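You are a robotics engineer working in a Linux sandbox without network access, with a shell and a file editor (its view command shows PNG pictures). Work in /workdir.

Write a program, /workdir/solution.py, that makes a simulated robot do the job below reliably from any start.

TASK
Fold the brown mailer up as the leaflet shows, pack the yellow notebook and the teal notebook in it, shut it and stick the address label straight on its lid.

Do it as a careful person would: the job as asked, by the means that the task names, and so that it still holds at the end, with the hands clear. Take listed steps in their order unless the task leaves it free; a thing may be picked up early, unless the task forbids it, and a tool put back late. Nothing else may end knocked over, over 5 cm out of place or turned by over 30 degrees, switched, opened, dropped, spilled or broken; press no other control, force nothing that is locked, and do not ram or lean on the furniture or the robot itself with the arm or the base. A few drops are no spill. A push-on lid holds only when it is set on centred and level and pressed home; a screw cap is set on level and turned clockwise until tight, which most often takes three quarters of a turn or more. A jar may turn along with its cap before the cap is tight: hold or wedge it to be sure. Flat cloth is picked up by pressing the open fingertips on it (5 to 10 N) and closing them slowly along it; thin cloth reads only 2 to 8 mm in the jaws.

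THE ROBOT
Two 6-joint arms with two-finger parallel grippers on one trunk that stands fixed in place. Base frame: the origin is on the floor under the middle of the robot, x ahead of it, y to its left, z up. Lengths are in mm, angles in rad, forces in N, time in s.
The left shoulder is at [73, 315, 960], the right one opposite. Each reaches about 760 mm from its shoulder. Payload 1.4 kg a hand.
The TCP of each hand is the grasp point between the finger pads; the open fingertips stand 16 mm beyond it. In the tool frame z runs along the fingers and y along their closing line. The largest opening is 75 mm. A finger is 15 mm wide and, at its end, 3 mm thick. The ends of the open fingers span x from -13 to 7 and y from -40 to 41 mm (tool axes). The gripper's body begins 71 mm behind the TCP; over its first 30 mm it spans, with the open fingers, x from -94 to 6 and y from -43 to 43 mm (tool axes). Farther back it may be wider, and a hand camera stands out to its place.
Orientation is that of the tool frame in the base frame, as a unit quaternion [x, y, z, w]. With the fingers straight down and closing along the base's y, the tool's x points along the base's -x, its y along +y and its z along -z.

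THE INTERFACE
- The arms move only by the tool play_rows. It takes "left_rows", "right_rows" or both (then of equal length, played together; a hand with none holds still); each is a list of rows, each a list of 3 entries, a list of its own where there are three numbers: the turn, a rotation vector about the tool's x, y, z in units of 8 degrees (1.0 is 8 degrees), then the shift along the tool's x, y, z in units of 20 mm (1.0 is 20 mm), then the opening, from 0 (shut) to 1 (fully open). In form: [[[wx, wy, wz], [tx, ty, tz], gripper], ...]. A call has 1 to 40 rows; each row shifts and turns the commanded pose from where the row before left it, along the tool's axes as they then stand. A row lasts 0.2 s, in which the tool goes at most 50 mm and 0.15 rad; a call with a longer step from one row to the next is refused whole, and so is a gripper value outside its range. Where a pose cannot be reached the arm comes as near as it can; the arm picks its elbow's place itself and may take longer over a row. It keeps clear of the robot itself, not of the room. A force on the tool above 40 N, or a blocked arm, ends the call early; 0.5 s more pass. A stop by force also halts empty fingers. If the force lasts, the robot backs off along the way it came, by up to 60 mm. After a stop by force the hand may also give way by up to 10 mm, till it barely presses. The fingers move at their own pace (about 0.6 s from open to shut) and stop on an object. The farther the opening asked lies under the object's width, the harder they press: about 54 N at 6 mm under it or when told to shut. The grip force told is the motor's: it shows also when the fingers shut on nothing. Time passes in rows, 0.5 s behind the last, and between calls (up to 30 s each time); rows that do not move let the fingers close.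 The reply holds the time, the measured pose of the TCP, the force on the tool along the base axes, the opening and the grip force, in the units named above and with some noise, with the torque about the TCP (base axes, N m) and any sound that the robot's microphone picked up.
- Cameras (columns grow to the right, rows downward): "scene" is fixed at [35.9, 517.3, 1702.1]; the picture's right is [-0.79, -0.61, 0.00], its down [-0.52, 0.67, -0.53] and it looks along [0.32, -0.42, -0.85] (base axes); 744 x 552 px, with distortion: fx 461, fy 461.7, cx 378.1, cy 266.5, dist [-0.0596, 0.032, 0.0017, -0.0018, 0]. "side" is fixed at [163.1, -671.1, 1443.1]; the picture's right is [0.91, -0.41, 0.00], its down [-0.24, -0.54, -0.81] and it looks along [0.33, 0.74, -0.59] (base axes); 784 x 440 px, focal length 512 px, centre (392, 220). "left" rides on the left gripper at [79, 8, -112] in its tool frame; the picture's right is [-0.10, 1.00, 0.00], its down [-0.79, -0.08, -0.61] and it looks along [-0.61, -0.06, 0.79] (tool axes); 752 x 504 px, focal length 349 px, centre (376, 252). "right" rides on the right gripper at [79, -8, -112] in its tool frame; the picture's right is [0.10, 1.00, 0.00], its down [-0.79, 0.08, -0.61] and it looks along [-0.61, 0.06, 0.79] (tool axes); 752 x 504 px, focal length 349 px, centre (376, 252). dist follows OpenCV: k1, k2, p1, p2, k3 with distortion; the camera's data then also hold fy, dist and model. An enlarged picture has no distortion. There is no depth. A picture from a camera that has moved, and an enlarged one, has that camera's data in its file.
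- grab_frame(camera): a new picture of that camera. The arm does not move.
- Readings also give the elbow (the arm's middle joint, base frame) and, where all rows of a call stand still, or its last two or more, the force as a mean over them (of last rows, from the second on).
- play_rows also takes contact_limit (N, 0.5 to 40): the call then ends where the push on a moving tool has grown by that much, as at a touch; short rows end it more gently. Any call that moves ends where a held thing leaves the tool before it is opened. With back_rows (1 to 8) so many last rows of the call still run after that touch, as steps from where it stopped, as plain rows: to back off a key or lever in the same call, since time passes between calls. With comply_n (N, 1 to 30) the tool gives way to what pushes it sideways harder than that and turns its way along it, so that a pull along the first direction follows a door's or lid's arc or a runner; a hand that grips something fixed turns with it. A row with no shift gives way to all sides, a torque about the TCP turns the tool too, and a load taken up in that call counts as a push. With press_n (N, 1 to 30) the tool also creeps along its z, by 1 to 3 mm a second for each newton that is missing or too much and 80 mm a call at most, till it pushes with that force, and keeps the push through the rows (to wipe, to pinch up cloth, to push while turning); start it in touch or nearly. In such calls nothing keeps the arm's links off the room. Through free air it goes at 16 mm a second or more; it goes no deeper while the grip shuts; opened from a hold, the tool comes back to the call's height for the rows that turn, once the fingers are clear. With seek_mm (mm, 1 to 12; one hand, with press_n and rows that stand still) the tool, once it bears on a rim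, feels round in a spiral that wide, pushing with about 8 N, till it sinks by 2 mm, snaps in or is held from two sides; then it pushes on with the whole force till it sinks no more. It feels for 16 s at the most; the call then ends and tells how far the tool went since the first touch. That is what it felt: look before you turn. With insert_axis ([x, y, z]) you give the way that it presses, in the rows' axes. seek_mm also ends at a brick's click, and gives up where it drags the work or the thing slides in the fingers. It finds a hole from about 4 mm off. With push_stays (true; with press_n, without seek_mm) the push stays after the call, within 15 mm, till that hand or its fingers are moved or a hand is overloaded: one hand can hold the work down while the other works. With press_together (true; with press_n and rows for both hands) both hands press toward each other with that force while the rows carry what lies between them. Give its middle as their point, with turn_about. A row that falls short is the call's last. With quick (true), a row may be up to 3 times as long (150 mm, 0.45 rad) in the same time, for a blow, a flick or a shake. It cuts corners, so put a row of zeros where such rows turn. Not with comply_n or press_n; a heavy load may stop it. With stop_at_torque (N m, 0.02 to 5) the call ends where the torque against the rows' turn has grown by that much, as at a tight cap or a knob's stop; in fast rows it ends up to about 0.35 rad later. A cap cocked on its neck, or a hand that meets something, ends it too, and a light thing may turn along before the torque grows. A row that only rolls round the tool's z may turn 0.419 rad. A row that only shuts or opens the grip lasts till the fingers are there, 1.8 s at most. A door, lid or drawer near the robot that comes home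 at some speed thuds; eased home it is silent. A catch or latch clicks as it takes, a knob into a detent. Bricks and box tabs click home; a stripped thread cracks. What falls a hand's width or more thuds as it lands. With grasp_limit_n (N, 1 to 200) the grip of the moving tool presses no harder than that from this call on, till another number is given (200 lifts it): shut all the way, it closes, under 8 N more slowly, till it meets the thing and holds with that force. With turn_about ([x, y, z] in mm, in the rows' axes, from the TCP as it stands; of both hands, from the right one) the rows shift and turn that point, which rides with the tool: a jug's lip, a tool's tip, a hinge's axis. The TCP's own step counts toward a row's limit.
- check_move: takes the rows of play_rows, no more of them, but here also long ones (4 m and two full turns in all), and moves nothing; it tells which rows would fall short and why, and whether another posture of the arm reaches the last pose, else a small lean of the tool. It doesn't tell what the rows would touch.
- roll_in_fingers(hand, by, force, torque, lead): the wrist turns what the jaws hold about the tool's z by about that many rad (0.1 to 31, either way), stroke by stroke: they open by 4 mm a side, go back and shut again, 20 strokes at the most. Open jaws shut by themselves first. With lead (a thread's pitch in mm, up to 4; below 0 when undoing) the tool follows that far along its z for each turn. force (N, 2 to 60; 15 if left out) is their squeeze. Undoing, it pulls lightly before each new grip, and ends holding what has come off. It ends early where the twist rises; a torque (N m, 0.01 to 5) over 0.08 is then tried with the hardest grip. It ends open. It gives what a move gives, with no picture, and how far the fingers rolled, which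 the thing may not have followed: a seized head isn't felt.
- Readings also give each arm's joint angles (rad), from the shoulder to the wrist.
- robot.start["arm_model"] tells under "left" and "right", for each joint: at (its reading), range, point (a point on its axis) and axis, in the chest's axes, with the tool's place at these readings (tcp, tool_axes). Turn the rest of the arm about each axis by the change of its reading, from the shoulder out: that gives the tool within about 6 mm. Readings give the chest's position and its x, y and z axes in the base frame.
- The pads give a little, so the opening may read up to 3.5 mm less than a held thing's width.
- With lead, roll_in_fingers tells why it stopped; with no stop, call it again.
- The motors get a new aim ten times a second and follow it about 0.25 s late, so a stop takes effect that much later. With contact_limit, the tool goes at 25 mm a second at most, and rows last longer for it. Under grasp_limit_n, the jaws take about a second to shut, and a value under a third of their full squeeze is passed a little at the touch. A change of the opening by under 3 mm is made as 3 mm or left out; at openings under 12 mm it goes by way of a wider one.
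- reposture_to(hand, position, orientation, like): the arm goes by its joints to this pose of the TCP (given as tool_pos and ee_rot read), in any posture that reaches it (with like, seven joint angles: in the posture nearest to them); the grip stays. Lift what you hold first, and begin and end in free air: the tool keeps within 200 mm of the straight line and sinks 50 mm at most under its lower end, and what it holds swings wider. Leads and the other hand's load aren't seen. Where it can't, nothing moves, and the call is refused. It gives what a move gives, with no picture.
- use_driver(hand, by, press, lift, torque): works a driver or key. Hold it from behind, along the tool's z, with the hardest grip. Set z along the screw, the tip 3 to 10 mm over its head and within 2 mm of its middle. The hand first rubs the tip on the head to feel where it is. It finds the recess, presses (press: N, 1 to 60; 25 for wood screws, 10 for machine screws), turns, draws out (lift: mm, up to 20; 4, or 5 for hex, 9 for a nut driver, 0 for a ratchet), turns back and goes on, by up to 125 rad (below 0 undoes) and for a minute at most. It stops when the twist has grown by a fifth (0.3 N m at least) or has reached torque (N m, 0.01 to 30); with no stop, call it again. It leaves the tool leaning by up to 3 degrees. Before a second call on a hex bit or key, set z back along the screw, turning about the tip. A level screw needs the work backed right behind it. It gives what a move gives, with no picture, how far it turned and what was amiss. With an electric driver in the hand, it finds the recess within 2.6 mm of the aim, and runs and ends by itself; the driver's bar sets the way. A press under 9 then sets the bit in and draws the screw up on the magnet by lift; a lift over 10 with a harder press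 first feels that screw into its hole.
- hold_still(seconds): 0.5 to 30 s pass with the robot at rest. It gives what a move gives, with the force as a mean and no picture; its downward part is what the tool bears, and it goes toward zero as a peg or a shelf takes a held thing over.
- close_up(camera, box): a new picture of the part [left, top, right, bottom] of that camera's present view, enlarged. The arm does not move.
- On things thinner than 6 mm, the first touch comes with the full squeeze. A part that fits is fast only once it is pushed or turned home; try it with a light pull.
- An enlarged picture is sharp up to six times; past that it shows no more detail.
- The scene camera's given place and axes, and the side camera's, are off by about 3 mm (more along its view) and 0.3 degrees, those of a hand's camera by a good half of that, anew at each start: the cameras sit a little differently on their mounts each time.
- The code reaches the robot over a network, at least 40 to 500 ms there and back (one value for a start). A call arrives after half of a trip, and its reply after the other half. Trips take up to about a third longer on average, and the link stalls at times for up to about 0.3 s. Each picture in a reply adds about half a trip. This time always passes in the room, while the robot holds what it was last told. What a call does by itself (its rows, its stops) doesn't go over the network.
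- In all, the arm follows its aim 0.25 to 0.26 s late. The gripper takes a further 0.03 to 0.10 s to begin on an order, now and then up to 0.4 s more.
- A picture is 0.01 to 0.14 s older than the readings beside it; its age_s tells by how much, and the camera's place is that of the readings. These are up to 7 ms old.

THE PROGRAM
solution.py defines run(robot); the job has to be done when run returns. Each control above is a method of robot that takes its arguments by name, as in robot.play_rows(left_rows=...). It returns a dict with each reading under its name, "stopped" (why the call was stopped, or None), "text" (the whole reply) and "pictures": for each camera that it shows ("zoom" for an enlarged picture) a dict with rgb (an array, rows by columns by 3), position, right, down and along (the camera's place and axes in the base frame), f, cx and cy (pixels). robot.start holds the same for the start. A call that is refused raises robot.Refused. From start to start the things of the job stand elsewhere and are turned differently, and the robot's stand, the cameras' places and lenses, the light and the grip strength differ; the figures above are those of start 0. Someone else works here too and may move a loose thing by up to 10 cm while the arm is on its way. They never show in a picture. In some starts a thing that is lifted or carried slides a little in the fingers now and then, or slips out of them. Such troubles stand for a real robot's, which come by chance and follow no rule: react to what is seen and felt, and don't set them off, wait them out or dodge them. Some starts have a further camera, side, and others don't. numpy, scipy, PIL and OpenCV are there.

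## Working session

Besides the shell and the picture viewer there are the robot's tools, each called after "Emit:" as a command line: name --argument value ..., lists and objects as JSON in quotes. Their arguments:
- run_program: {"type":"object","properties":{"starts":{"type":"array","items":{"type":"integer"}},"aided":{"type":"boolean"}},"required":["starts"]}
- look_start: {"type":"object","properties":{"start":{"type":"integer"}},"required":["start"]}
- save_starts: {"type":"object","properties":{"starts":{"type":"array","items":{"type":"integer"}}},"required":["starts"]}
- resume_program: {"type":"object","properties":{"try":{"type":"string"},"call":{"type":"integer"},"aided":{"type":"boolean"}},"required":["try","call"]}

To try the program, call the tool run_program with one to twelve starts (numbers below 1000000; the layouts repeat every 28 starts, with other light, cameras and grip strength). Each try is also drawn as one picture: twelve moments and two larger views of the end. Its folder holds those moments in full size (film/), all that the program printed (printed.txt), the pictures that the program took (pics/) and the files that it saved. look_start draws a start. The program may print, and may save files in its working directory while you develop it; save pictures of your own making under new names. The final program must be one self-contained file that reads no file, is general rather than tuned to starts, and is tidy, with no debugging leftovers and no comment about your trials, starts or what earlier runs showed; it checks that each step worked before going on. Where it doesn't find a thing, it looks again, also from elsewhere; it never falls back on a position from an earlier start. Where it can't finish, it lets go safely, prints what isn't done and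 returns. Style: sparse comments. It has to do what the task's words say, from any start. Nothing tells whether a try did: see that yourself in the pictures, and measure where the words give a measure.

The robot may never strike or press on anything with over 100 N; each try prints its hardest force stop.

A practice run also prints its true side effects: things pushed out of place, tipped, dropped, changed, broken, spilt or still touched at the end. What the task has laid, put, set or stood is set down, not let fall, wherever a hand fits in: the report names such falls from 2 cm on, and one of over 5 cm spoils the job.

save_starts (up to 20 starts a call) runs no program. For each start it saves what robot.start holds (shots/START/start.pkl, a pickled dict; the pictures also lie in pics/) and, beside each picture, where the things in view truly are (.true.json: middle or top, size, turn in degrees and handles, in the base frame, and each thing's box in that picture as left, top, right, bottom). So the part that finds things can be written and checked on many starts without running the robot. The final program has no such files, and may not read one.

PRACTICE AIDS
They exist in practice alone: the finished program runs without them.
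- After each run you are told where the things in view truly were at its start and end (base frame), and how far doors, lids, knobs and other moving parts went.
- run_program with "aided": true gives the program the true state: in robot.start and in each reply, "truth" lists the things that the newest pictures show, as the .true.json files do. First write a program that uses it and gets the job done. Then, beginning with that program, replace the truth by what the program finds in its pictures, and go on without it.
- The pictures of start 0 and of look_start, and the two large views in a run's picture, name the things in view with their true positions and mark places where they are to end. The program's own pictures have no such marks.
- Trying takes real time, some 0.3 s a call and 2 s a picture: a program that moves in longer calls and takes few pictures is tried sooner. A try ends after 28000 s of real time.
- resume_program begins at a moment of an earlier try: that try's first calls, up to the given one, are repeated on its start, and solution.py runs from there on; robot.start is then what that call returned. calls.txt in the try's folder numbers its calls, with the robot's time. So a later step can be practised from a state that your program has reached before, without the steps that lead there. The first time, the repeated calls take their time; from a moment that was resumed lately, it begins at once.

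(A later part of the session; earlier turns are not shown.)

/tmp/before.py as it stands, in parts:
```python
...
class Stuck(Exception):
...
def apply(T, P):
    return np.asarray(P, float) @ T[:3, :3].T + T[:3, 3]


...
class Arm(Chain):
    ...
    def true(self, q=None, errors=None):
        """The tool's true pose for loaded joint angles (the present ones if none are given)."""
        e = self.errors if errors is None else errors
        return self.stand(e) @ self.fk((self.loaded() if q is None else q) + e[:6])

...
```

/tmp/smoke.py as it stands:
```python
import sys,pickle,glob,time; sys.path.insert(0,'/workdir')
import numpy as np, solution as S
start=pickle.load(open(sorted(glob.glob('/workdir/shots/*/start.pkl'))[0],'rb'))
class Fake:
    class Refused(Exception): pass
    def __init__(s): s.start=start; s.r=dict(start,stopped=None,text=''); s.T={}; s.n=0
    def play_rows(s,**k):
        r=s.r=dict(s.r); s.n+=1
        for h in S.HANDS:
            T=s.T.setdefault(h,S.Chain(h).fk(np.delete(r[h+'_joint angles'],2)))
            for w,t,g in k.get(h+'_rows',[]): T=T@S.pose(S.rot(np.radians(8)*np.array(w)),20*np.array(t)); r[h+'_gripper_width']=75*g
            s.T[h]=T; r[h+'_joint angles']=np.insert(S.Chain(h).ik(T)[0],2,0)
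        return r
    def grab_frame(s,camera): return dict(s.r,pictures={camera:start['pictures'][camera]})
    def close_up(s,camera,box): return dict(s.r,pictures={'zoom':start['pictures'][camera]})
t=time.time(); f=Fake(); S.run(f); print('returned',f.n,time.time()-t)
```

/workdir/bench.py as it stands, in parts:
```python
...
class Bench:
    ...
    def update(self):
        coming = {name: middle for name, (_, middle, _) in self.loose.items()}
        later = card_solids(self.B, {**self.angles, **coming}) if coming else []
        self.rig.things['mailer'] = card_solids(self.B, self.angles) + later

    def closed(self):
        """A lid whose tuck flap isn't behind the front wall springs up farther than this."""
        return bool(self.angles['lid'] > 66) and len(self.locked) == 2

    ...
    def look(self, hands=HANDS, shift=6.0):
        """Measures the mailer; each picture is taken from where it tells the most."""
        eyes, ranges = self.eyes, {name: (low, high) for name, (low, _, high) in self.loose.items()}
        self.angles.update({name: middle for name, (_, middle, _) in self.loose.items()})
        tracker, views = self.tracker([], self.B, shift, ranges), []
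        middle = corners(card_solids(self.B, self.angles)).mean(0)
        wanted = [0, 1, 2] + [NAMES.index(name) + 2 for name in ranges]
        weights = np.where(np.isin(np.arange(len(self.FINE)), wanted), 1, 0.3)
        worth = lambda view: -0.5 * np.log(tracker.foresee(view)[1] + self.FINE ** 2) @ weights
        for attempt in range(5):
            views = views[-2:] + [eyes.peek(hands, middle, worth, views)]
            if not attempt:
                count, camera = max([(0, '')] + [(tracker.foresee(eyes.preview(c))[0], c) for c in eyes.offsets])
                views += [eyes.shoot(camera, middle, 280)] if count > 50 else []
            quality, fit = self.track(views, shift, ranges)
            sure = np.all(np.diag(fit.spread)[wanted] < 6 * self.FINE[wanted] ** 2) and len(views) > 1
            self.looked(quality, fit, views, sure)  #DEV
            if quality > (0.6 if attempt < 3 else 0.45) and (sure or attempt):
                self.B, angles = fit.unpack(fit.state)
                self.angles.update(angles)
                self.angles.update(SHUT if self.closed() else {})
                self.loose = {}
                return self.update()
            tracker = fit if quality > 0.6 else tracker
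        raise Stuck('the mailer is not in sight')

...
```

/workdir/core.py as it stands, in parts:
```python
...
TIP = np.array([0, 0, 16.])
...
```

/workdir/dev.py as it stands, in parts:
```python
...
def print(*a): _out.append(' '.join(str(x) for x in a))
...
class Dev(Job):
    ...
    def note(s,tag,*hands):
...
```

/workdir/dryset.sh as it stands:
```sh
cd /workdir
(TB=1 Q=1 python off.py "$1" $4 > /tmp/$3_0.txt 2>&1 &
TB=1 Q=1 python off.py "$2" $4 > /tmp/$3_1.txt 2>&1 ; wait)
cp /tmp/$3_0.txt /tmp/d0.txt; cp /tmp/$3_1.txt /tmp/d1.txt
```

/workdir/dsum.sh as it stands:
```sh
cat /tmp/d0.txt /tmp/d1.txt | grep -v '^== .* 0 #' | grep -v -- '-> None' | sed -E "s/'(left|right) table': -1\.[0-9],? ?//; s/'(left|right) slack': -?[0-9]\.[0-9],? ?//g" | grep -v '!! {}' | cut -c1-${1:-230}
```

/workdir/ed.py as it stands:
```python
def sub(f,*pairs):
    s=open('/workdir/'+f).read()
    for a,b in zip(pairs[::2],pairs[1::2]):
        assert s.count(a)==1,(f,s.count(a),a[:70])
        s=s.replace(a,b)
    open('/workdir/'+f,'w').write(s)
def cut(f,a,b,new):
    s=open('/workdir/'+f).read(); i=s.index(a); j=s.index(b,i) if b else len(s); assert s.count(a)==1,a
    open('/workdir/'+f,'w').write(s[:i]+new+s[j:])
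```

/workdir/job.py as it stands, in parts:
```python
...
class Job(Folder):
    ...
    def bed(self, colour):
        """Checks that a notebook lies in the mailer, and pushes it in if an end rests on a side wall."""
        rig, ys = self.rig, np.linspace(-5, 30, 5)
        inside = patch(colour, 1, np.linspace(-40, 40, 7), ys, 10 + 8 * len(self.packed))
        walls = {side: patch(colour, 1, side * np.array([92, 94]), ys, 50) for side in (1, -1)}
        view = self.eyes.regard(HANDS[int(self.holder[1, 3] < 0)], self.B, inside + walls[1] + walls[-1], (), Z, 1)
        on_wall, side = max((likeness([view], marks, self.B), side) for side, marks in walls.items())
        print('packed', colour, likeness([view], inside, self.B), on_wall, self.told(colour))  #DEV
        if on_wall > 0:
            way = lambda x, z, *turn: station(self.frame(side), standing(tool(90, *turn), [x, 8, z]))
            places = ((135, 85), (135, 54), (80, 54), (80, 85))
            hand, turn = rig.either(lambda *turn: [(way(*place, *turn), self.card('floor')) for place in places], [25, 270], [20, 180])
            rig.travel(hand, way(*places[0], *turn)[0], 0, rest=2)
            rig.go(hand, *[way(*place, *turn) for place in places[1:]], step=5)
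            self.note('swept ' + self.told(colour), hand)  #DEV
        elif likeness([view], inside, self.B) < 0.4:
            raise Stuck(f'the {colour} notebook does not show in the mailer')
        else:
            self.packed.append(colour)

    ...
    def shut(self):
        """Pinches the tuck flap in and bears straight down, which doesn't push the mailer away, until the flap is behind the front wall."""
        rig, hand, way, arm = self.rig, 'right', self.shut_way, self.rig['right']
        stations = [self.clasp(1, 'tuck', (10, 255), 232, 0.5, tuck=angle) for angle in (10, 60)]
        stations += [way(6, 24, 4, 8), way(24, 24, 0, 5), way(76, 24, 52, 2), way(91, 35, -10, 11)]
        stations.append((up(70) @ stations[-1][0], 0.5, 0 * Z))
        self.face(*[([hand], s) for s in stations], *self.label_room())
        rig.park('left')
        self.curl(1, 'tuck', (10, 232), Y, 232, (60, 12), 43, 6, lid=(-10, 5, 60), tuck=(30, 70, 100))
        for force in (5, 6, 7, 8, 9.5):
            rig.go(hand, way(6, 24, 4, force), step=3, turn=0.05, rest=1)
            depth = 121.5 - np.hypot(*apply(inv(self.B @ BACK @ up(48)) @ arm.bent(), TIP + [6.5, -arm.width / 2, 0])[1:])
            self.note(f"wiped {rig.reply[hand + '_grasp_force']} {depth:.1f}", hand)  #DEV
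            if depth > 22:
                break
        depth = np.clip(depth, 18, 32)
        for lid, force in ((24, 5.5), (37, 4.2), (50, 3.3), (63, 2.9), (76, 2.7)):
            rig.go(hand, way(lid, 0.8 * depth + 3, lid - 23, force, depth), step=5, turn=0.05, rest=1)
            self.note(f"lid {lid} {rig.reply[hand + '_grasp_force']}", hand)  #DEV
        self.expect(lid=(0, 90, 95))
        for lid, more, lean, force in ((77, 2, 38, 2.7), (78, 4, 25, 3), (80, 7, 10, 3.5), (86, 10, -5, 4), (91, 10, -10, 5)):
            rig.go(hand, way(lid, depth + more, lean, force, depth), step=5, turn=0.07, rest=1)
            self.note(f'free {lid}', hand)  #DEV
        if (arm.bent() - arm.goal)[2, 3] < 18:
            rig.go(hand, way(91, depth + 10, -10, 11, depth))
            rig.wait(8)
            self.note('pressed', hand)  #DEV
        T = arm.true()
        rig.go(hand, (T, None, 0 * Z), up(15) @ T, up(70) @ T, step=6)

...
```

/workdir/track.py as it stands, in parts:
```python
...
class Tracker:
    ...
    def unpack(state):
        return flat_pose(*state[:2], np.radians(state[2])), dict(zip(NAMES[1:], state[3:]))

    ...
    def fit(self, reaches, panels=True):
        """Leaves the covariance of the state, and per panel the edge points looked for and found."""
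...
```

```bash
cd /workdir && grep -n "def unpack" -A4 track.py && python - <<'E'
from ed import *
sub('job.py',"        if on_wall > 0:\n","        if on_wall > -0.4:\n")
sub('job.py',"""            self.note(f"lid {lid} {rig.reply[hand + '_grasp_force']}", hand)  #DEV
""","""            self.note(f"lid {lid} {rig.reply[hand + '_grasp_force']}", hand)  #DEV
            if np.linalg.norm(apply(arm.true(), TIP) - apply(arm.goal, TIP)) > 28:
                raise Stuck('the lid does not give way')
""")
sub('bench.py',"""            if quality > (0.6 if attempt < 3 else 0.45) and (sure or attempt):
                self.B, angles = fit.unpack(fit.state)
                self.angles.update(angles)
""","""            B, angles = fit.unpack(fit.state)
            surprise = self.closed() and angles['lid'] < 70
            if quality > (0.6 if attempt < 3 else 0.45) and attempt >= max(not sure, 2 * surprise):
                self.B = B
                self.angles.update(angles)
""")
E
(SWEEP=1 timeout 400 bash dryset.sh "8" "26" a; bash dsum.sh 200 | grep -v "no way\|pinched.*table") 2>&1 | tail -30
```

```text
140:    def unpack(state):
141-        return flat_pose(*state[:2], np.radians(state[2])), dict(zip(NAMES[1:], state[3:]))
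142-
143-    def edges(self, state, panels=True):
144-        poses = stacked(*self.unpack(state))
    bed view [ -89. -118.  171.]
== lay the teal notebook flat 1 #199 t=655 cpu=57
    bed view [-45. -86. 281.]
    load view 0.77 lid 0.01 [122. -30. 426.]
    bed view [  73. -119.  171.]
== lay the yellow notebook flat 1 #226 t=757 cpu=63
    bed view [-37. -43. 357.]
settle [400.  90. -90.] 1493 -> [400   0 270] 4 2
    load view 0.83 lid 0.0 [ 44.   4. 296.]
######## 26
rim 253.5 wall 445
settle [467.9 -70.6 -38.8] 13253 -> [415 -75  30] 114 297
settle [435.7 -99.8  11.2] 979 -> [415 -75  30] 101 299
    why left [-50.   0.  28.] [{'twist': -21}, {'reach': -92}]
    under !! {'cmd stand': -0.4, 'left stand': -2.7}
settle [418.1 -78.7  27.2] 21802 -> [370  60 300] 55 129
settle [370.  60. -60.] 4996 -> [355 -75 270] 109 401
settle [355. -75. -90.] 101 -> [370 -90 240] 80 450
settle [ 370.  -90. -120.] 42 -> [400 -15 270] 7 2
    load view 0.78 lid 0.01 [ 64.  21. 403.]
    bed view [ -89. -117.  171.]
== lay the teal notebook flat 1 #214 t=683 cpu=105
    bed view [ -81. -147.  312.]
    load view 0.82 lid 0.01 [ 56. -39. 434.]
    bed view [  64. -136.  136.]
== lay the yellow notebook flat 1 #242 t=784 cpu=113
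    bed view [ -99. -116.  328.]
    why right [ 53.1 -21.   37.9] [{'j3': 9, 'feeder': 8}, {'j3': 8}, {'j6': 9}]
    why right [ 53.4 -20.7  40.3] [{'feeder': 8}, {'j3': 9}, {'j6': 8}, {}, {}, {}]
    load view 0.81 lid 0.0 [-47. -28. 372.]
```

```bash
cd /workdir && python - <<'E'
import glob,random
used={int(d.split('start')[-1]) for d in glob.glob('runs/*_start*')}|{int(d.split('/')[-1]) for d in glob.glob('shots/*') if d.split('/')[-1].isdigit()}
random.seed(81)
out=[]
for L in (8,26,9,2,5,6,14,15,18,10,21,27):
    while True:
        n=28*random.randrange(1000,35000)+L
        if n not in used: break
    out.append(n)
print(out)
E
```

```text
[956404, 859794, 648377, 733042, 906813, 59842, 320530, 301155, 854382, 30614, 609973, 557731]
```

```bash
cd /workdir && python tidy.py && python /tmp/smoke.py 2>&1 | tail -5; cp solution.py old/ctx21/tidy3.py; wc solution.py; grep -n "DEV\|truth\|open(\|pickle\|STATE" solution.py; python -m pyflakes solution.py 2>&1 | head
```

```text
2528 lines; longest 130
Trying again to find the things: the flat mailer is not in sight.
Trying again to find the things: the flat mailer is not in sight.
Trying again to find the things: the flat mailer is not in sight.
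Stopped: could not find the things. Not done: find the things, lift the front wall, fold the back wall, fold the front wall, lift a side flap, fold a side wall, pack the teal notebook, lay the teal notebook flat, pack the yellow notebook, lay the yellow notebook flat, fold a wing of the lid, bend the tuck flap, shut the lid, stick the label on, smooth the label down.
returned 44 11.274420022964478
  2528  17038 129155 solution.py
python3.13: No module named pyflakes
```

Emit:
run_program --starts '[956404,859794,648377,733042,906813,59842,320530,301155,854382,30614,609973,557731]' --aided false

```text
start 956404: the program ran to its end; ended at 1614 s after 591 calls; force stops 0; side effects: none; picture: runs/081_start956404/film.png
truly, at the start (base frame, mm): brown mailer middle [419.0, 160.0, 761.0], turned -77.0 degrees; yellow notebook middle [644.0, 431.0, 815.0], turned 0.0 degrees; brown mailer inside top [423.0, 161.0, 763.0], turned -77.0 degrees; teal notebook middle [625.0, 378.0, 815.0], turned 0.0 degrees; address label middle [530.0, -225.0, 835.0], turned -101.0 degrees; brown mailer left front ear middle [309.0, 260.0, 761.0], turned to -0.0 degrees (shut 90.0, open 0.0); brown mailer left wall top middle [386.0, 306.0, 761.0], turned to 0.0 degrees (shut 90.0, open 0.0); brown mailer left inner wall middle [379.0, 332.0, 761.0], turned to 0.0 degrees (shut 90.0, open 0.0); brown mailer left outer wall middle [392.0, 279.0, 761.0], turned to 0.0 degrees (shut 90.0, open 0.0); brown mailer right front ear middle [364.0, 22.0, 761.0], turned to -0.0 degrees (shut 90.0, open 0.0); brown mailer left back ear middle [475.0, 298.0, 761.0], turned to 0.0 degrees (shut 90.0, open 0.0); brown mailer front wall middle [335.0, 141.0, 761.0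], turned to 0.0 degrees (shut 90.0, open 0.0); brown mailer right wall top middle [453.0, 14.0, 761.0], turned to 0.0 degrees (shut 90.0, open 0.0); brown mailer right outer wall middle [447.0, 41.0, 761.0], turned to 0.0 degrees (shut 90.0, open 0.0); brown mailer right inner wall middle [459.0, -12.0, 761.0], turned to 0.0 degrees (shut 90.0, open 0.0); brown mailer back wall middle [504.0, 180.0, 761.0], turned to -0.0 degrees (shut 90.0, open 0.0)
truly, at the end (base frame, mm): brown mailer middle [399.0, -13.0, 761.0], turned -92.0 degrees; yellow notebook middle [411.0, -7.0, 774.0], turned -2.0 degrees; brown mailer inside top [403.0, -13.0, 763.0], turned -92.0 degrees; teal notebook middle [411.0, -15.0, 767.0], turned -2.0 degrees; address label middle [404.0, -16.0, 809.0], turned -92.0 degrees; brown mailer right wall top middle [396.0, -108.0, 810.0], turned to 88.2 degrees (shut 90.0, open 0.0); brown mailer right front ear middle [361.0, -107.0, 785.0], turned to 89.5 degrees (shut 90.0, open 0.0); brown mailer right outer wall middle [396.0, -111.0, 786.0], turned to 89.4 degrees (shut 90.0, open 0.0); brown mailer right inner wall middle [396.0, -104.0, 786.0], turned to 90.9 degrees (shut 90.0, open 0.0); brown mailer right lid wing middle [395.0, -100.0, 790.0], turned to 90.0 degrees (shut 90.0, open 0.0); brown mailer left wall top middle [402.0, 83.0, 810.0], turned to 85.0 degrees (shut 90.0, open 0.0); brown mailer left front ear middle [366.0, 83.0, 785.0], turned to 89.5 degrees (shut 90.0, open 0.0); brown mailer right back ear middle [431.0, -109.0, 784.0], turned to 89.6 degrees (shut 90.0, open 0.0); brown mailer left outer wall middle [402.0, 86.0, 786.0], turned to 89.4 degrees (shut 90.0, open 0.0); label feeder middle [569.0, -233.0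, 797.0], turned -101.0 degrees; brown mailer left inner wall middle [402.0, 79.0, 787.0], turned to 94.1 degrees (shut 90.0, open 0.0)
truly, parts that move: brown mailer left front ear turns from 90 (shut) to 0 (open) degrees: -0 at the start, -19.9 to 152.6 on the way, 89.5 at the end; brown mailer left wall top turns from 90 (shut) to 0 (open) degrees: 0 at the start, -0.1 to 98.7 on the way, 85 at the end; brown mailer left inner wall turns from 90 (shut) to 0 (open) degrees: 0 at the start, -0.1 to 107.5 on the way, 94.1 at the end; brown mailer left outer wall turns from 90 (shut) to 0 (open) degrees: 0 at the start, -0.1 to 90.6 on the way, 89.4 at the end; brown mailer right front ear turns from 90 (shut) to 0 (open) degrees: -0 at the start, -19.9 to 145.1 on the way, 89.5 at the end; brown mailer left back ear turns from 90 (shut) to 0 (open) degrees: 0 at the start, -37.4 to 146.6 on the way, 89.6 at the end; brown mailer front wall turns from 90 (shut) to 0 (open) degrees: 0 at the start, 0 to 143.2 on the way, 89.1 at the end; brown mailer right wall top turns from 90 (shut) to 0 (open) degrees: 0 at the start, -0.1 to 98.5 on the way, 88.2 at the end
Trying again to fold the back wall: there is no room for the left hand.
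Trying again to fold the back wall: there is no room for the left hand.
Trying again to fold the back wall: there is no room for the left hand.
Trying again to fold the back wall: there is no room for the left hand.

start 859794: the program ran to its end; ended at 1628 s after 556 calls; force stops 0; side effects: none; picture: runs/081_start859794/film.png
truly, at the start (base frame, mm): brown mailer middle [468.0, -71.0, 761.0], turned -39.0 degrees; yellow notebook middle [450.0, 269.0, 815.0], turned 0.0 degrees; brown mailer inside top [470.0, -67.0, 763.0], turned -39.0 degrees; teal notebook middle [471.0, 218.0, 815.0], turned 0.0 degrees; address label middle [381.0, -324.0, 835.0], turned -61.0 degrees; brown mailer left inner wall middle [330.0, 40.0, 761.0], turned to 0.0 degrees (shut 90.0, open 0.0); brown mailer left front ear middle [319.0, -61.0, 761.0], turned to -0.0 degrees (shut 90.0, open 0.0); brown mailer left wall top middle [351.0, 23.0, 761.0], turned to 0.0 degrees (shut 90.0, open 0.0); brown mailer front wall middle [414.0, -138.0, 761.0], turned to 0.0 degrees (shut 90.0, open 0.0); brown mailer left outer wall middle [372.0, 6.0, 761.0], turned to 0.0 degrees (shut 90.0, open 0.0); brown mailer left back ear middle [426.0, 73.0, 761.0], turned to 0.0 degrees (shut 90.0, open 0.0); label feeder middle [417.0, -305.0, 797.0], turned -61.0 degrees; brown mailer left lid wing middle [495.0, 131.0, 761.0], turned to 0.0 degrees (shut 90.0, open 0.0); sample holder middle [461.0, 244.0, 776.0], turned -67.0 degrees; brown mailer right front ear middle [510.0, -214.0, 761.0], turned to -0.0 degrees (shut 90.0, open 0.0); brown mailer back wall middle [522.0, -3.0, 761.0], turned to -0.0 degrees (shut 90.0, open 0.0)
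truly, at the end (base frame, mm): brown mailer middle [396.0, -16.0, 761.0], turned -92.0 degrees; yellow notebook middle [408.0, -17.0, 774.0], turned -2.0 degrees; brown mailer inside top [400.0, -16.0, 763.0], turned -92.0 degrees; teal notebook middle [409.0, -21.0, 767.0], turned -2.0 degrees; address label middle [405.0, -15.0, 809.0], turned -92.0 degrees; label feeder middle [417.0, -305.0, 797.0], turned -61.0 degrees; sample holder middle [462.0, 263.0, 776.0], turned -74.0 degrees; brown mailer right wall top middle [392.0, -111.0, 810.0], turned to 83.0 degrees (shut 90.0, open 0.0); brown mailer right front ear middle [357.0, -109.0, 785.0], turned to 89.5 degrees (shut 90.0, open 0.0); brown mailer right outer wall middle [392.0, -114.0, 786.0], turned to 89.4 degrees (shut 90.0, open 0.0); brown mailer right inner wall middle [392.0, -107.0, 787.0], turned to 96.1 degrees (shut 90.0, open 0.0); brown mailer right lid wing middle [391.0, -102.0, 790.0], turned to 92.4 degrees (shut 90.0, open 0.0); brown mailer left wall top middle [399.0, 80.0, 810.0], turned to 86.6 degrees (shut 90.0, open 0.0); brown mailer right back ear middle [427.0, -112.0, 784.0], turned to 89.6 degrees (shut 90.0, open 0.0); brown mailer left front ear middle [364.0, 81.0, 785.0], turned to 89.5 degrees (shut 90.0, open 0.0); brown mailer left outer wall middle [400.0, 83.0, 786.0], turned to 89.4 degrees (shut 90.0, open 0.0)
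truly, parts that move: brown mailer left inner wall turns from 90 (shut) to 0 (open) degrees: 0 at the start, -0.1 to 109.9 on the way, 92.6 at the end; brown mailer left front ear turns from 90 (shut) to 0 (open) degrees: -0 at the start, -25.3 to 152.2 on the way, 89.5 at the end; brown mailer left wall top turns from 90 (shut) to 0 (open) degrees: 0 at the start, 0 to 98.8 on the way, 86.6 at the end; brown mailer front wall turns from 90 (shut) to 0 (open) degrees: 0 at the start, 0 to 145.2 on the way, 89.1 at the end; brown mailer left outer wall turns from 90 (shut) to 0 (open) degrees: 0 at the start, -0.1 to 90.6 on the way, 89.4 at the end; brown mailer left back ear turns from 90 (shut) to 0 (open) degrees: 0 at the start, -42.2 to 144.3 on the way, 89.6 at the end; brown mailer left lid wing turns from 90 (shut) to 0 (open) degrees: 0 at the start, 0 to 154.8 on the way, 92.2 at the end; brown mailer right front ear turns from 90 (shut) to 0 (open) degrees: -0 at the start, -25.3 to 148.7 on the way, 89.5 at the end

start 648377: the program ran to its end; ended at 1359 s after 517 calls; force stops 0; side effects: none; picture: runs/081_start648377/film.png
truly, at the start (base frame, mm): brown mailer middle [427.0, 75.0, 761.0], turned -117.0 degrees; yellow notebook middle [500.0, 472.0, 815.0], turned 180.0 degrees; brown mailer inside top [431.0, 73.0, 763.0], turned -117.0 degrees; teal notebook middle [481.0, 419.0, 815.0], turned 180.0 degrees; address label middle [403.0, -283.0, 835.0], turned -74.0 degrees; brown mailer left front ear middle [406.0, 222.0, 761.0], turned to -0.0 degrees (shut 90.0, open 0.0); label feeder middle [442.0, -272.0, 797.0], turned -74.0 degrees; brown mailer front wall middle [350.0, 114.0, 761.0], turned to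 0.0 degrees (shut 90.0, open 0.0); brown mailer left outer wall middle [483.0, 184.0, 761.0], turned to 0.0 degrees (shut 90.0, open 0.0); brown mailer left wall top middle [495.0, 208.0, 761.0], turned to 0.0 degrees (shut 90.0, open 0.0); brown mailer left inner wall middle [507.0, 232.0, 761.0], turned to 0.0 degrees (shut 90.0, open 0.0); sample holder middle [490.0, 445.0, 776.0], turned -110.0 degrees; brown mailer left back ear middle [559.0, 145.0, 761.0], turned to 0.0 degrees (shut 90.0, open 0.0); brown mailer right front ear middle [296.0, 4.0, 761.0], turned to -0.0 degrees (shut 90.0, open 0.0); brown mailer back wall middle [504.0, 36.0, 761.0], turned to -0.0 degrees (shut 90.0, open 0.0); brown mailer right outer wall middle [372.0, -34.0, 761.0], turned to 0.0 degrees (shut 90.0, open 0.0)
truly, at the end (base frame, mm): brown mailer middle [398.0, -12.0, 761.0], turned -90.0 degrees; yellow notebook middle [411.0, -16.0, 774.0], turned 0.0 degrees; brown mailer inside top [402.0, -12.0, 763.0], turned -90.0 degrees; teal notebook middle [411.0, -19.0, 767.0], turned 0.0 degrees; address label middle [404.0, -10.0, 809.0], turned -90.0 degrees; label feeder middle [442.0, -272.0, 797.0], turned -74.0 degrees; sample holder middle [489.0, 439.0, 776.0], turned -106.0 degrees; brown mailer right wall top middle [398.0, -107.0, 810.0], turned to 85.1 degrees (shut 90.0, open 0.0); brown mailer right outer wall middle [398.0, -111.0, 786.0], turned to 89.4 degrees (shut 90.0, open 0.0); brown mailer right inner wall middle [398.0, -104.0, 787.0], turned to 94.0 degrees (shut 90.0, open 0.0); brown mailer right lid wing middle [397.0, -98.0, 790.0], turned to 92.5 degrees (shut 90.0, open 0.0); brown mailer left wall top middle [398.0, 83.0, 810.0], turned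 to 81.1 degrees (shut 90.0, open 0.0); brown mailer left front ear middle [362.0, 83.0, 785.0], turned to 89.5 degrees (shut 90.0, open 0.0); brown mailer right back ear middle [433.0, -107.0, 784.0], turned to 89.6 degrees (shut 90.0, open 0.0); brown mailer left outer wall middle [398.0, 86.0, 786.0], turned to 89.5 degrees (shut 90.0, open 0.0); brown mailer left inner wall middle [398.0, 79.0, 787.0], turned to 97.9 degrees (shut 90.0, open 0.0)
truly, parts that move: brown mailer left front ear turns from 90 (shut) to 0 (open) degrees: -0 at the start, -12.8 to 145.7 on the way, 89.5 at the end; brown mailer front wall turns from 90 (shut) to 0 (open) degrees: 0 at the start, 0 to 140.6 on the way, 89.3 at the end; brown mailer left outer wall turns from 90 (shut) to 0 (open) degrees: 0 at the start, -0.1 to 90.6 on the way, 89.5 at the end; brown mailer left wall top turns from 90 (shut) to 0 (open) degrees: 0 at the start, -0.1 to 98.4 on the way, 81.1 at the end; brown mailer left inner wall turns from 90 (shut) to 0 (open) degrees: 0 at the start, -0.1 to 110.1 on the way, 97.9 at the end; brown mailer left back ear turns from 90 (shut) to 0 (open) degrees: 0 at the start, -13.2 to 143.4 on the way, 89.6 at the end; brown mailer right front ear turns from 90 (shut) to 0 (open) degrees: -0 at the start, -12.8 to 144.1 on the way, 89.5 at the end; brown mailer back wall turns from 90 (shut) to 0 (open) degrees: -0 at the start, -0 to 146.2 on the way, 91.2 at the end

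start 733042: the program ran to its end; ended at 1565 s after 564 calls; force stops 0; side effects: none; picture: runs/081_start733042/film.png
truly, at the start (base frame, mm): brown mailer middle [470.0, 18.0, 761.0], turned 169.0 degrees; yellow notebook middle [559.0, 251.0, 815.0], turned 0.0 degrees; brown mailer inside top [470.0, 14.0, 763.0], turned 169.0 degrees; teal notebook middle [550.0, 196.0, 815.0], turned 0.0 degrees; address label middle [411.0, -460.0, 835.0], turned -84.0 degrees; brown mailer right lid wing middle [336.0, -134.0, 761.0], turned to 0.0 degrees (shut 90.0, open 0.0); brown mailer right front ear middle [366.0, 124.0, 761.0], turned to -0.0 degrees (shut 90.0, open 0.0); brown mailer right inner wall middle [297.0, 50.0, 761.0], turned to 0.0 degrees (shut 90.0, open 0.0); brown mailer right back ear middle [335.0, -44.0, 761.0], turned to 0.0 degrees (shut 90.0, open 0.0); brown mailer right wall top middle [323.0, 45.0, 761.0], turned to 0.0 degrees (shut 90.0, open 0.0); brown mailer right outer wall middle [350.0, 40.0, 761.0], turned to 0.0 degrees (shut 90.0, open 0.0); brown mailer lid middle [439.0, -151.0, 761.0], turned to -0.0 degrees (shut 90.0, open 0.0); brown mailer tuck flap middle [424.0, -231.0, 761.0], turned to -0.0 degrees (shut 90.0, open 0.0); brown mailer back wall middle [454.0, -68.0, 761.0], turned to -0.0 degrees (shut 90.0, open 0.0); brown mailer front wall middle [486.0, 102.0, 761.0], turned to 0.0 degrees (shut 90.0, open 0.0); brown mailer left lid wing middle [541.0, -173.0, 761.0], turned to 0.0 degrees (shut 90.0, open 0.0)
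truly, at the end (base frame, mm): brown mailer middle [401.0, -88.0, 761.0], turned -91.0 degrees; yellow notebook middle [415.0, -88.0, 774.0], turned -1.0 degrees; brown mailer inside top [405.0, -88.0, 763.0], turned -91.0 degrees; teal notebook middle [415.0, -94.0, 767.0], turned 0.0 degrees; address label middle [410.0, -89.0, 809.0], turned -90.0 degrees; label feeder middle [451.0, -456.0, 797.0], turned -84.0 degrees; brown mailer right wall top middle [401.0, -183.0, 810.0], turned to 87.1 degrees (shut 90.0, open 0.0); brown mailer right front ear middle [365.0, -183.0, 785.0], turned to 89.5 degrees (shut 90.0, open 0.0); brown mailer right outer wall middle [401.0, -187.0, 786.0], turned to 89.4 degrees (shut 90.0, open 0.0); brown mailer right lid wing middle [399.0, -175.0, 790.0], turned to 91.0 degrees (shut 90.0, open 0.0); brown mailer right inner wall middle [401.0, -179.0, 786.0], turned to 92.0 degrees (shut 90.0, open 0.0); brown mailer right back ear middle [435.0, -183.0, 784.0], turned to 89.6 degrees (shut 90.0, open 0.0); brown mailer front wall middle [339.0, -87.0, 785.0], turned to 89.2 degrees (shut 90.0, open 0.0); brown mailer lid middle [402.0, -88.0, 807.0], turned to 90.9 degrees (shut 90.0, open 0.0); brown mailer tuck flap middle [342.0, -88.0, 784.0], turned to 88.6 degrees (shut 90.0, open 0.0); sample holder middle [551.0, 218.0, 776.0], turned -106.0 degrees
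truly, parts that move: brown mailer right lid wing turns from 90 (shut) to 0 (open) degrees: 0 at the start, -0.3 to 152.8 on the way, 91 at the end; brown mailer right front ear turns from 90 (shut) to 0 (open) degrees: -0 at the start, -19.8 to 145.1 on the way, 89.5 at the end; brown mailer right inner wall turns from 90 (shut) to 0 (open) degrees: 0 at the start, -0.1 to 110.5 on the way, 92 at the end; brown mailer right back ear turns from 90 (shut) to 0 (open) degrees: 0 at the start, -13.5 to 146.3 on the way, 89.6 at the end; brown mailer right wall top turns from 90 (shut) to 0 (open) degrees: 0 at the start, 0 to 98.2 on the way, 87.1 at the end; brown mailer right outer wall turns from 90 (shut) to 0 (open) degrees: 0 at the start, -0.1 to 90.6 on the way, 89.4 at the end; brown mailer lid turns from 90 (shut) to 0 (open) degrees: -0 at the start, -3.1 to 90.9 on the way, 90.9 at the end; brown mailer tuck flap turns from 90 (shut) to 0 (open) degrees: -0 at the start, -1 to 141.2 on the way, 88.6 at the end

start 906813: the program ran to its end; ended at 1561 s after 566 calls; force stops 0; side effects: none; picture: runs/081_start906813/film.png
truly, at the start (base frame, mm): brown mailer middle [493.0, -44.0, 761.0], turned 16.0 degrees; yellow notebook middle [459.0, 349.0, 815.0], turned 0.0 degrees; brown mailer inside top [492.0, -40.0, 763.0], turned 16.0 degrees; teal notebook middle [489.0, 302.0, 815.0], turned 0.0 degrees; address label middle [493.0, -323.0, 835.0], turned -75.0 degrees; brown mailer left lid wing middle [344.0, 93.0, 761.0], turned to 0.0 degrees (shut 90.0, open 0.0); brown mailer tuck flap middle [422.0, 198.0, 761.0], turned to -0.0 degrees (shut 90.0, open 0.0); brown mailer lid middle [445.0, 120.0, 761.0],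 turned to -0.0 degrees (shut 90.0, open 0.0); brown mailer left back ear middle [352.0, 3.0, 761.0], turned to 0.0 degrees (shut 90.0, open 0.0); brown mailer left inner wall middle [324.0, -94.0, 761.0], turned to 0.0 degrees (shut 90.0, open 0.0); brown mailer left wall top middle [350.0, -86.0, 761.0], turned to 0.0 degrees (shut 90.0, open 0.0); brown mailer back wall middle [469.0, 39.0, 761.0], turned to -0.0 degrees (shut 90.0, open 0.0); brown mailer left outer wall middle [376.0, -79.0, 761.0], turned to 0.0 degrees (shut 90.0, open 0.0); brown mailer left front ear middle [400.0, -160.0, 761.0], turned to -0.0 degrees (shut 90.0, open 0.0); brown mailer right lid wing middle [544.0, 152.0, 761.0], turned to 0.0 degrees (shut 90.0, open 0.0); sample holder middle [474.0, 326.0, 776.0], turned -58.0 degrees
truly, at the end (base frame, mm): brown mailer middle [393.0, 7.0, 761.0], turned -91.0 degrees; yellow notebook middle [406.0, -2.0, 774.0], turned -1.0 degrees; brown mailer inside top [397.0, 7.0, 763.0], turned -91.0 degrees; teal notebook middle [407.0, 7.0, 767.0], turned -1.0 degrees; address label middle [397.0, 9.0, 809.0], turned -91.0 degrees; sample holder middle [472.0, 328.0, 776.0], turned -60.0 degrees; label feeder middle [532.0, -313.0, 797.0], turned -75.0 degrees; brown mailer left wall top middle [395.0, 103.0, 810.0], turned to 80.6 degrees (shut 90.0, open 0.0); brown mailer left outer wall middle [395.0, 106.0, 786.0], turned to 89.5 degrees (shut 90.0, open 0.0); brown mailer right wall top middle [391.0, -88.0, 810.0], turned to 85.0 degrees (shut 90.0, open 0.0); brown mailer left inner wall middle [395.0, 99.0, 787.0], turned to 98.5 degrees (shut 90.0, open 0.0); brown mailer left lid wing middle [393.0, 94.0, 790.0], turned to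 92.4 degrees (shut 90.0, open 0.0); brown mailer right outer wall middle [391.0, -91.0, 786.0], turned to 89.4 degrees (shut 90.0, open 0.0); brown mailer left back ear middle [430.0, 102.0, 784.0], turned to 89.6 degrees (shut 90.0, open 0.0); brown mailer right inner wall middle [391.0, -84.0, 787.0], turned to 94.1 degrees (shut 90.0, open 0.0); brown mailer right lid wing middle [389.0, -80.0, 790.0], turned to 88.7 degrees (shut 90.0, open 0.0)
truly, parts that move: brown mailer left lid wing turns from 90 (shut) to 0 (open) degrees: 0 at the start, 0 to 154.9 on the way, 92.4 at the end; brown mailer tuck flap turns from 90 (shut) to 0 (open) degrees: -0 at the start, -1.1 to 135.3 on the way, 88.6 at the end; brown mailer lid turns from 90 (shut) to 0 (open) degrees: -0 at the start, -1.4 to 90.9 on the way, 90.9 at the end; brown mailer left back ear turns from 90 (shut) to 0 (open) degrees: 0 at the start, -29.2 to 147.4 on the way, 89.6 at the end; brown mailer left inner wall turns from 90 (shut) to 0 (open) degrees: 0 at the start, -0.1 to 108.3 on the way, 98.5 at the end; brown mailer left wall top turns from 90 (shut) to 0 (open) degrees: 0 at the start, 0 to 98.8 on the way, 80.6 at the end; brown mailer back wall turns from 90 (shut) to 0 (open) degrees: -0 at the start, -0 to 146.9 on the way, 91.3 at the end; brown mailer left outer wall turns from 90 (shut) to 0 (open) degrees: 0 at the start, -0.1 to 90.6 on the way, 89.5 at the end

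start 59842: the program ran to its end; ended at 1330 s after 513 calls; force stops 0; side effects: none; picture: runs/081_start59842/film.png
truly, at the start (base frame, mm): brown mailer middle [353.0, 106.0, 761.0], turned -68.0 degrees; yellow notebook middle [351.0, 426.0, 815.0], turned 0.0 degrees; brown mailer inside top [357.0, 107.0, 763.0], turned -68.0 degrees; teal notebook middle [318.0, 380.0, 815.0], turned 0.0 degrees; address label middle [470.0, -310.0, 835.0], turned -94.0 degrees; brown mailer left inner wall middle [287.0, 270.0, 761.0], turned to 0.0 degrees (shut 90.0, open 0.0); brown mailer right front ear middle [320.0, -39.0, 761.0], turned to -0.0 degrees (shut 90.0, open 0.0); brown mailer left wall top middle [297.0, 245.0, 761.0], turned to 0.0 degrees (shut 90.0, open 0.0); sample holder middle [335.0, 403.0, 776.0], turned -125.0 degrees; brown mailer front wall middle [273.0, 74.0, 761.0], turned to 0.0 degrees (shut 90.0, open 0.0); brown mailer left outer wall middle [307.0, 220.0, 761.0], turned to 0.0 degrees (shut 90.0, open 0.0); brown mailer left back ear middle [386.0, 251.0, 761.0], turned to 0.0 degrees (shut 90.0, open 0.0); brown mailer right outer wall middle [399.0, -8.0, 761.0], turned to 0.0 degrees (shut 90.0, open 0.0); brown mailer right wall top middle [410.0, -33.0, 761.0], turned to 0.0 degrees (shut 90.0, open 0.0); brown mailer left front ear middle [228.0, 187.0, 761.0], turned to -0.0 degrees (shut 90.0, open 0.0); brown mailer right inner wall middle [420.0, -58.0, 761.0], turned to 0.0 degrees (shut 90.0, open 0.0)
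truly, at the end (base frame, mm): brown mailer middle [414.0, 30.0, 761.0], turned -88.0 degrees; yellow notebook middle [428.0, 26.0, 774.0], turned 2.0 degrees; brown mailer inside top [418.0, 30.0, 763.0], turned -88.0 degrees; teal notebook middle [428.0, 30.0, 767.0], turned 2.0 degrees; address label middle [418.0, 30.0, 809.0], turned -87.0 degrees; sample holder middle [335.0, 403.0, 776.0], turned -124.0 degrees; label feeder middle [511.0, -313.0, 797.0], turned -94.0 degrees; brown mailer left wall top middle [411.0, 125.0, 810.0], turned to 80.2 degrees (shut 90.0, open 0.0); brown mailer left front ear middle [375.0, 123.0, 785.0], turned to 89.5 degrees (shut 90.0, open 0.0); brown mailer left outer wall middle [411.0, 128.0, 786.0], turned to 89.5 degrees (shut 90.0, open 0.0); brown mailer left inner wall middle [411.0, 121.0, 787.0], turned to 98.9 degrees (shut 90.0, open 0.0); brown mailer left lid wing middle [410.0, 116.0, 790.0], turned to 92.2 degrees (shut 90.0, open 0.0); brown mailer right wall top middle [418.0, -66.0, 810.0], turned to 88.6 degrees (shut 90.0, open 0.0); brown mailer right front ear middle [382.0, -67.0, 785.0], turned to 89.5 degrees (shut 90.0, open 0.0); brown mailer right outer wall middle [418.0, -69.0, 786.0], turned to 89.4 degrees (shut 90.0, open 0.0); brown mailer right inner wall middle [418.0, -62.0, 786.0], turned to 90.5 degrees (shut 90.0, open 0.0)
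truly, parts that move: brown mailer left inner wall turns from 90 (shut) to 0 (open) degrees: 0 at the start, -0.3 to 110 on the way, 98.9 at the end; brown mailer right front ear turns from 90 (shut) to 0 (open) degrees: -0 at the start, -25.4 to 146.9 on the way, 89.5 at the end; brown mailer left wall top turns from 90 (shut) to 0 (open) degrees: 0 at the start, -0.2 to 99 on the way, 80.2 at the end; brown mailer front wall turns from 90 (shut) to 0 (open) degrees: 0 at the start, 0 to 145.2 on the way, 89.1 at the end; brown mailer left outer wall turns from 90 (shut) to 0 (open) degrees: 0 at the start, -0.1 to 90.6 on the way, 89.5 at the end; brown mailer left back ear turns from 90 (shut) to 0 (open) degrees: 0 at the start, -25.4 to 149.1 on the way, 89.6 at the end; brown mailer right outer wall turns from 90 (shut) to 0 (open) degrees: 0 at the start, -0.1 to 90.6 on the way, 89.4 at the end; brown mailer right wall top turns from 90 (shut) to 0 (open) degrees: 0 at the start, -0.1 to 98.2 on the way, 88.6 at the end

start 320530: the program ran to its end; ended at 1366 s after 516 calls; force stops 0; side effects: none; picture: runs/081_start320530/film.png
truly, at the start (base frame, mm): brown mailer middle [481.0, 75.0, 761.0], turned -109.0 degrees; yellow notebook middle [476.0, 398.0, 815.0], turned 0.0 degrees; brown mailer inside top [485.0, 74.0, 763.0], turned -109.0 degrees; teal notebook middle [464.0, 344.0, 815.0], turned 0.0 degrees; address label middle [597.0, -300.0, 835.0], turned -76.0 degrees; brown mailer right front ear middle [360.0, -12.0, 761.0], turned to -0.0 degrees (shut 90.0, open 0.0); brown mailer right inner wall middle [423.0, -91.0, 761.0], turned to 0.0 degrees (shut 90.0, open 0.0); brown mailer right wall top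 middle [432.0, -66.0, 761.0], turned to 0.0 degrees (shut 90.0, open 0.0); brown mailer right outer wall middle [441.0, -40.0, 761.0], turned to 0.0 degrees (shut 90.0, open 0.0); brown mailer front wall middle [400.0, 104.0, 761.0], turned to 0.0 degrees (shut 90.0, open 0.0); brown mailer right back ear middle [521.0, -68.0, 761.0], turned to 0.0 degrees (shut 90.0, open 0.0); sample holder middle [470.0, 371.0, 776.0], turned -102.0 degrees; brown mailer back wall middle [563.0, 46.0, 761.0], turned to -0.0 degrees (shut 90.0, open 0.0); brown mailer left front ear middle [442.0, 219.0, 761.0], turned to -0.0 degrees (shut 90.0, open 0.0); brown mailer right lid wing middle [611.0, -81.0, 761.0], turned to 0.0 degrees (shut 90.0, open 0.0); brown mailer left outer wall middle [522.0, 191.0, 761.0], turned to 0.0 degrees (shut 90.0, open 0.0)
truly, at the end (base frame, mm): brown mailer middle [404.0, 14.0, 761.0], turned -90.0 degrees; yellow notebook middle [417.0, 13.0, 774.0], turned 0.0 degrees; brown mailer inside top [408.0, 14.0, 763.0], turned -90.0 degrees; teal notebook middle [417.0, 15.0, 767.0], turned 0.0 degrees; address label middle [411.0, 14.0, 809.0], turned -90.0 degrees; sample holder middle [470.0, 368.0, 776.0], turned -103.0 degrees; brown mailer left wall top middle [404.0, 109.0, 810.0], turned to 80.2 degrees (shut 90.0, open 0.0); brown mailer left front ear middle [369.0, 109.0, 785.0], turned to 89.5 degrees (shut 90.0, open 0.0); brown mailer left outer wall middle [404.0, 112.0, 786.0], turned to 89.5 degrees (shut 90.0, open 0.0); brown mailer left inner wall middle [404.0, 105.0, 787.0], turned to 98.9 degrees (shut 90.0, open 0.0); brown mailer left lid wing middle [403.0, 101.0, 790.0], turned to 90.4 degrees (shut 90.0, open 0.0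); brown mailer right wall top middle [404.0, -81.0, 810.0], turned to 79.5 degrees (shut 90.0, open 0.0); brown mailer right front ear middle [369.0, -81.0, 785.0], turned to 89.5 degrees (shut 90.0, open 0.0); brown mailer left back ear middle [439.0, 109.0, 784.0], turned to 89.6 degrees (shut 90.0, open 0.0); brown mailer right outer wall middle [404.0, -85.0, 786.0], turned to 89.5 degrees (shut 90.0, open 0.0); brown mailer right inner wall middle [404.0, -77.0, 787.0], turned to 99.5 degrees (shut 90.0, open 0.0)
truly, parts that move: brown mailer right front ear turns from 90 (shut) to 0 (open) degrees: -0 at the start, -24.1 to 145.1 on the way, 89.5 at the end; brown mailer right inner wall turns from 90 (shut) to 0 (open) degrees: 0 at the start, -0.2 to 109.9 on the way, 99.5 at the end; brown mailer right wall top turns from 90 (shut) to 0 (open) degrees: 0 at the start, -0.3 to 97.4 on the way, 79.5 at the end; brown mailer right outer wall turns from 90 (shut) to 0 (open) degrees: 0 at the start, -0.1 to 90.7 on the way, 89.5 at the end; brown mailer front wall turns from 90 (shut) to 0 (open) degrees: 0 at the start, 0 to 144.7 on the way, 89.1 at the end; brown mailer right back ear turns from 90 (shut) to 0 (open) degrees: 0 at the start, -27.9 to 144.3 on the way, 89.6 at the end; brown mailer back wall turns from 90 (shut) to 0 (open) degrees: -0 at the start, -0 to 146.2 on the way, 91.4 at the end; brown mailer left front ear turns from 90 (shut) to 0 (open) degrees: -0 at the start, -24.1 to 152.7 on the way, 89.5 at the end

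start 301155: the program ran to its end; ended at 1536 s after 540 calls; force stops 0; side effects: none; picture: runs/081_start301155/film.png
truly, at the start (base frame, mm): brown mailer middle [396.0, -33.0, 761.0], turned -106.0 degrees; yellow notebook middle [515.0, 329.0, 815.0], turned 0.0 degrees; brown mailer inside top [400.0, -34.0, 763.0], turned -106.0 degrees; teal notebook middle [502.0, 274.0, 815.0], turned 0.0 degrees; address label middle [568.0, -345.0, 835.0], turned -91.0 degrees; brown mailer left front ear middle [347.0, 108.0, 761.0], turned to -0.0 degrees (shut 90.0, open 0.0); brown mailer left wall top middle [437.0, 111.0, 761.0], turned to 0.0 degrees (shut 90.0, open 0.0); brown mailer left outer wall middle [429.0, 85.0, 761.0], turned to 0.0 degrees (shut 90.0, open 0.0); brown mailer right front ear middle [280.0, -127.0, 761.0], turned to -0.0 degrees (shut 90.0, open 0.0); brown mailer left inner wall middle [444.0, 137.0, 761.0], turned to 0.0 degrees (shut 90.0, open 0.0); brown mailer front wall middle [313.0, -9.0, 761.0], turned to 0.0 degrees (shut 90.0, open 0.0); brown mailer right outer wall middle [362.0, -151.0, 761.0], turned to 0.0 degrees (shut 90.0, open 0.0); brown mailer right wall top middle [355.0, -177.0, 761.0], turned to 0.0 degrees (shut 90.0, open 0.0); brown mailer right inner wall middle [347.0, -203.0, 761.0], turned to 0.0 degrees (shut 90.0, open 0.0); brown mailer right back ear middle [444.0, -174.0, 761.0], turned to 0.0 degrees (shut 90.0, open 0.0); brown mailer left back ear middle [511.0, 61.0, 761.0], turned to 0.0 degrees (shut 90.0, open 0.0)
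truly, at the end (base frame, mm): brown mailer middle [398.0, -27.0, 761.0], turned -91.0 degrees; yellow notebook middle [412.0, -26.0, 774.0], turned -1.0 degrees; brown mailer inside top [402.0, -28.0, 763.0], turned -91.0 degrees; teal notebook middle [412.0, -25.0, 767.0], turned -1.0 degrees; address label middle [406.0, -26.0, 809.0], turned -90.0 degrees; sample holder middle [509.0, 302.0, 776.0], turned -104.0 degrees; brown mailer right wall top middle [397.0, -123.0, 810.0], turned to 80.5 degrees (shut 90.0, open 0.0); brown mailer right front ear middle [361.0, -122.0, 785.0], turned to 89.5 degrees (shut 90.0, open 0.0); brown mailer right outer wall middle [396.0, -126.0, 786.0], turned to 89.5 degrees (shut 90.0, open 0.0); brown mailer right inner wall middle [397.0, -119.0, 787.0], turned to 98.5 degrees (shut 90.0, open 0.0); brown mailer right lid wing middle [395.0, -114.0, 790.0], turned to 92.5 degrees (shut 90.0, open 0.0); brown mailer right back ear middle [431.0, -123.0, 784.0], turned to 89.6 degrees (shut 90.0, open 0.0); brown mailer left wall top middle [400.0, 68.0, 810.0], turned to 84.6 degrees (shut 90.0, open 0.0); brown mailer left front ear middle [364.0, 68.0, 785.0], turned to 89.5 degrees (shut 90.0, open 0.0); label feeder middle [609.0, -346.0, 797.0], turned -91.0 degrees; brown mailer left outer wall middle [400.0, 71.0, 786.0], turned to 89.4 degrees (shut 90.0, open 0.0)
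truly, parts that move: brown mailer left front ear turns from 90 (shut) to 0 (open) degrees: -0 at the start, -26.5 to 151.9 on the way, 89.5 at the end; brown mailer left wall top turns from 90 (shut) to 0 (open) degrees: 0 at the start, 0 to 98.7 on the way, 84.6 at the end; brown mailer left outer wall turns from 90 (shut) to 0 (open) degrees: 0 at the start, -0.1 to 90.6 on the way, 89.4 at the end; brown mailer right front ear turns from 90 (shut) to 0 (open) degrees: -0 at the start, -26.5 to 149.1 on the way, 89.5 at the end; brown mailer left inner wall turns from 90 (shut) to 0 (open) degrees: 0 at the start, -0.1 to 107.5 on the way, 94.5 at the end; brown mailer front wall turns from 90 (shut) to 0 (open) degrees: 0 at the start, 0 to 145.6 on the way, 89.2 at the end; brown mailer right outer wall turns from 90 (shut) to 0 (open) degrees: 0 at the start, -0.1 to 90.6 on the way, 89.5 at the end; brown mailer right wall top turns from 90 (shut) to 0 (open) degrees: 0 at the start, 0 to 98.5 on the way, 80.5 at the end
Trying again to stick the label on: the label is not in the fingers.

start 854382: the program ran to its end; ended at 1540 s after 541 calls; force stops 0; side effects: none; picture: runs/081_start854382/film.png
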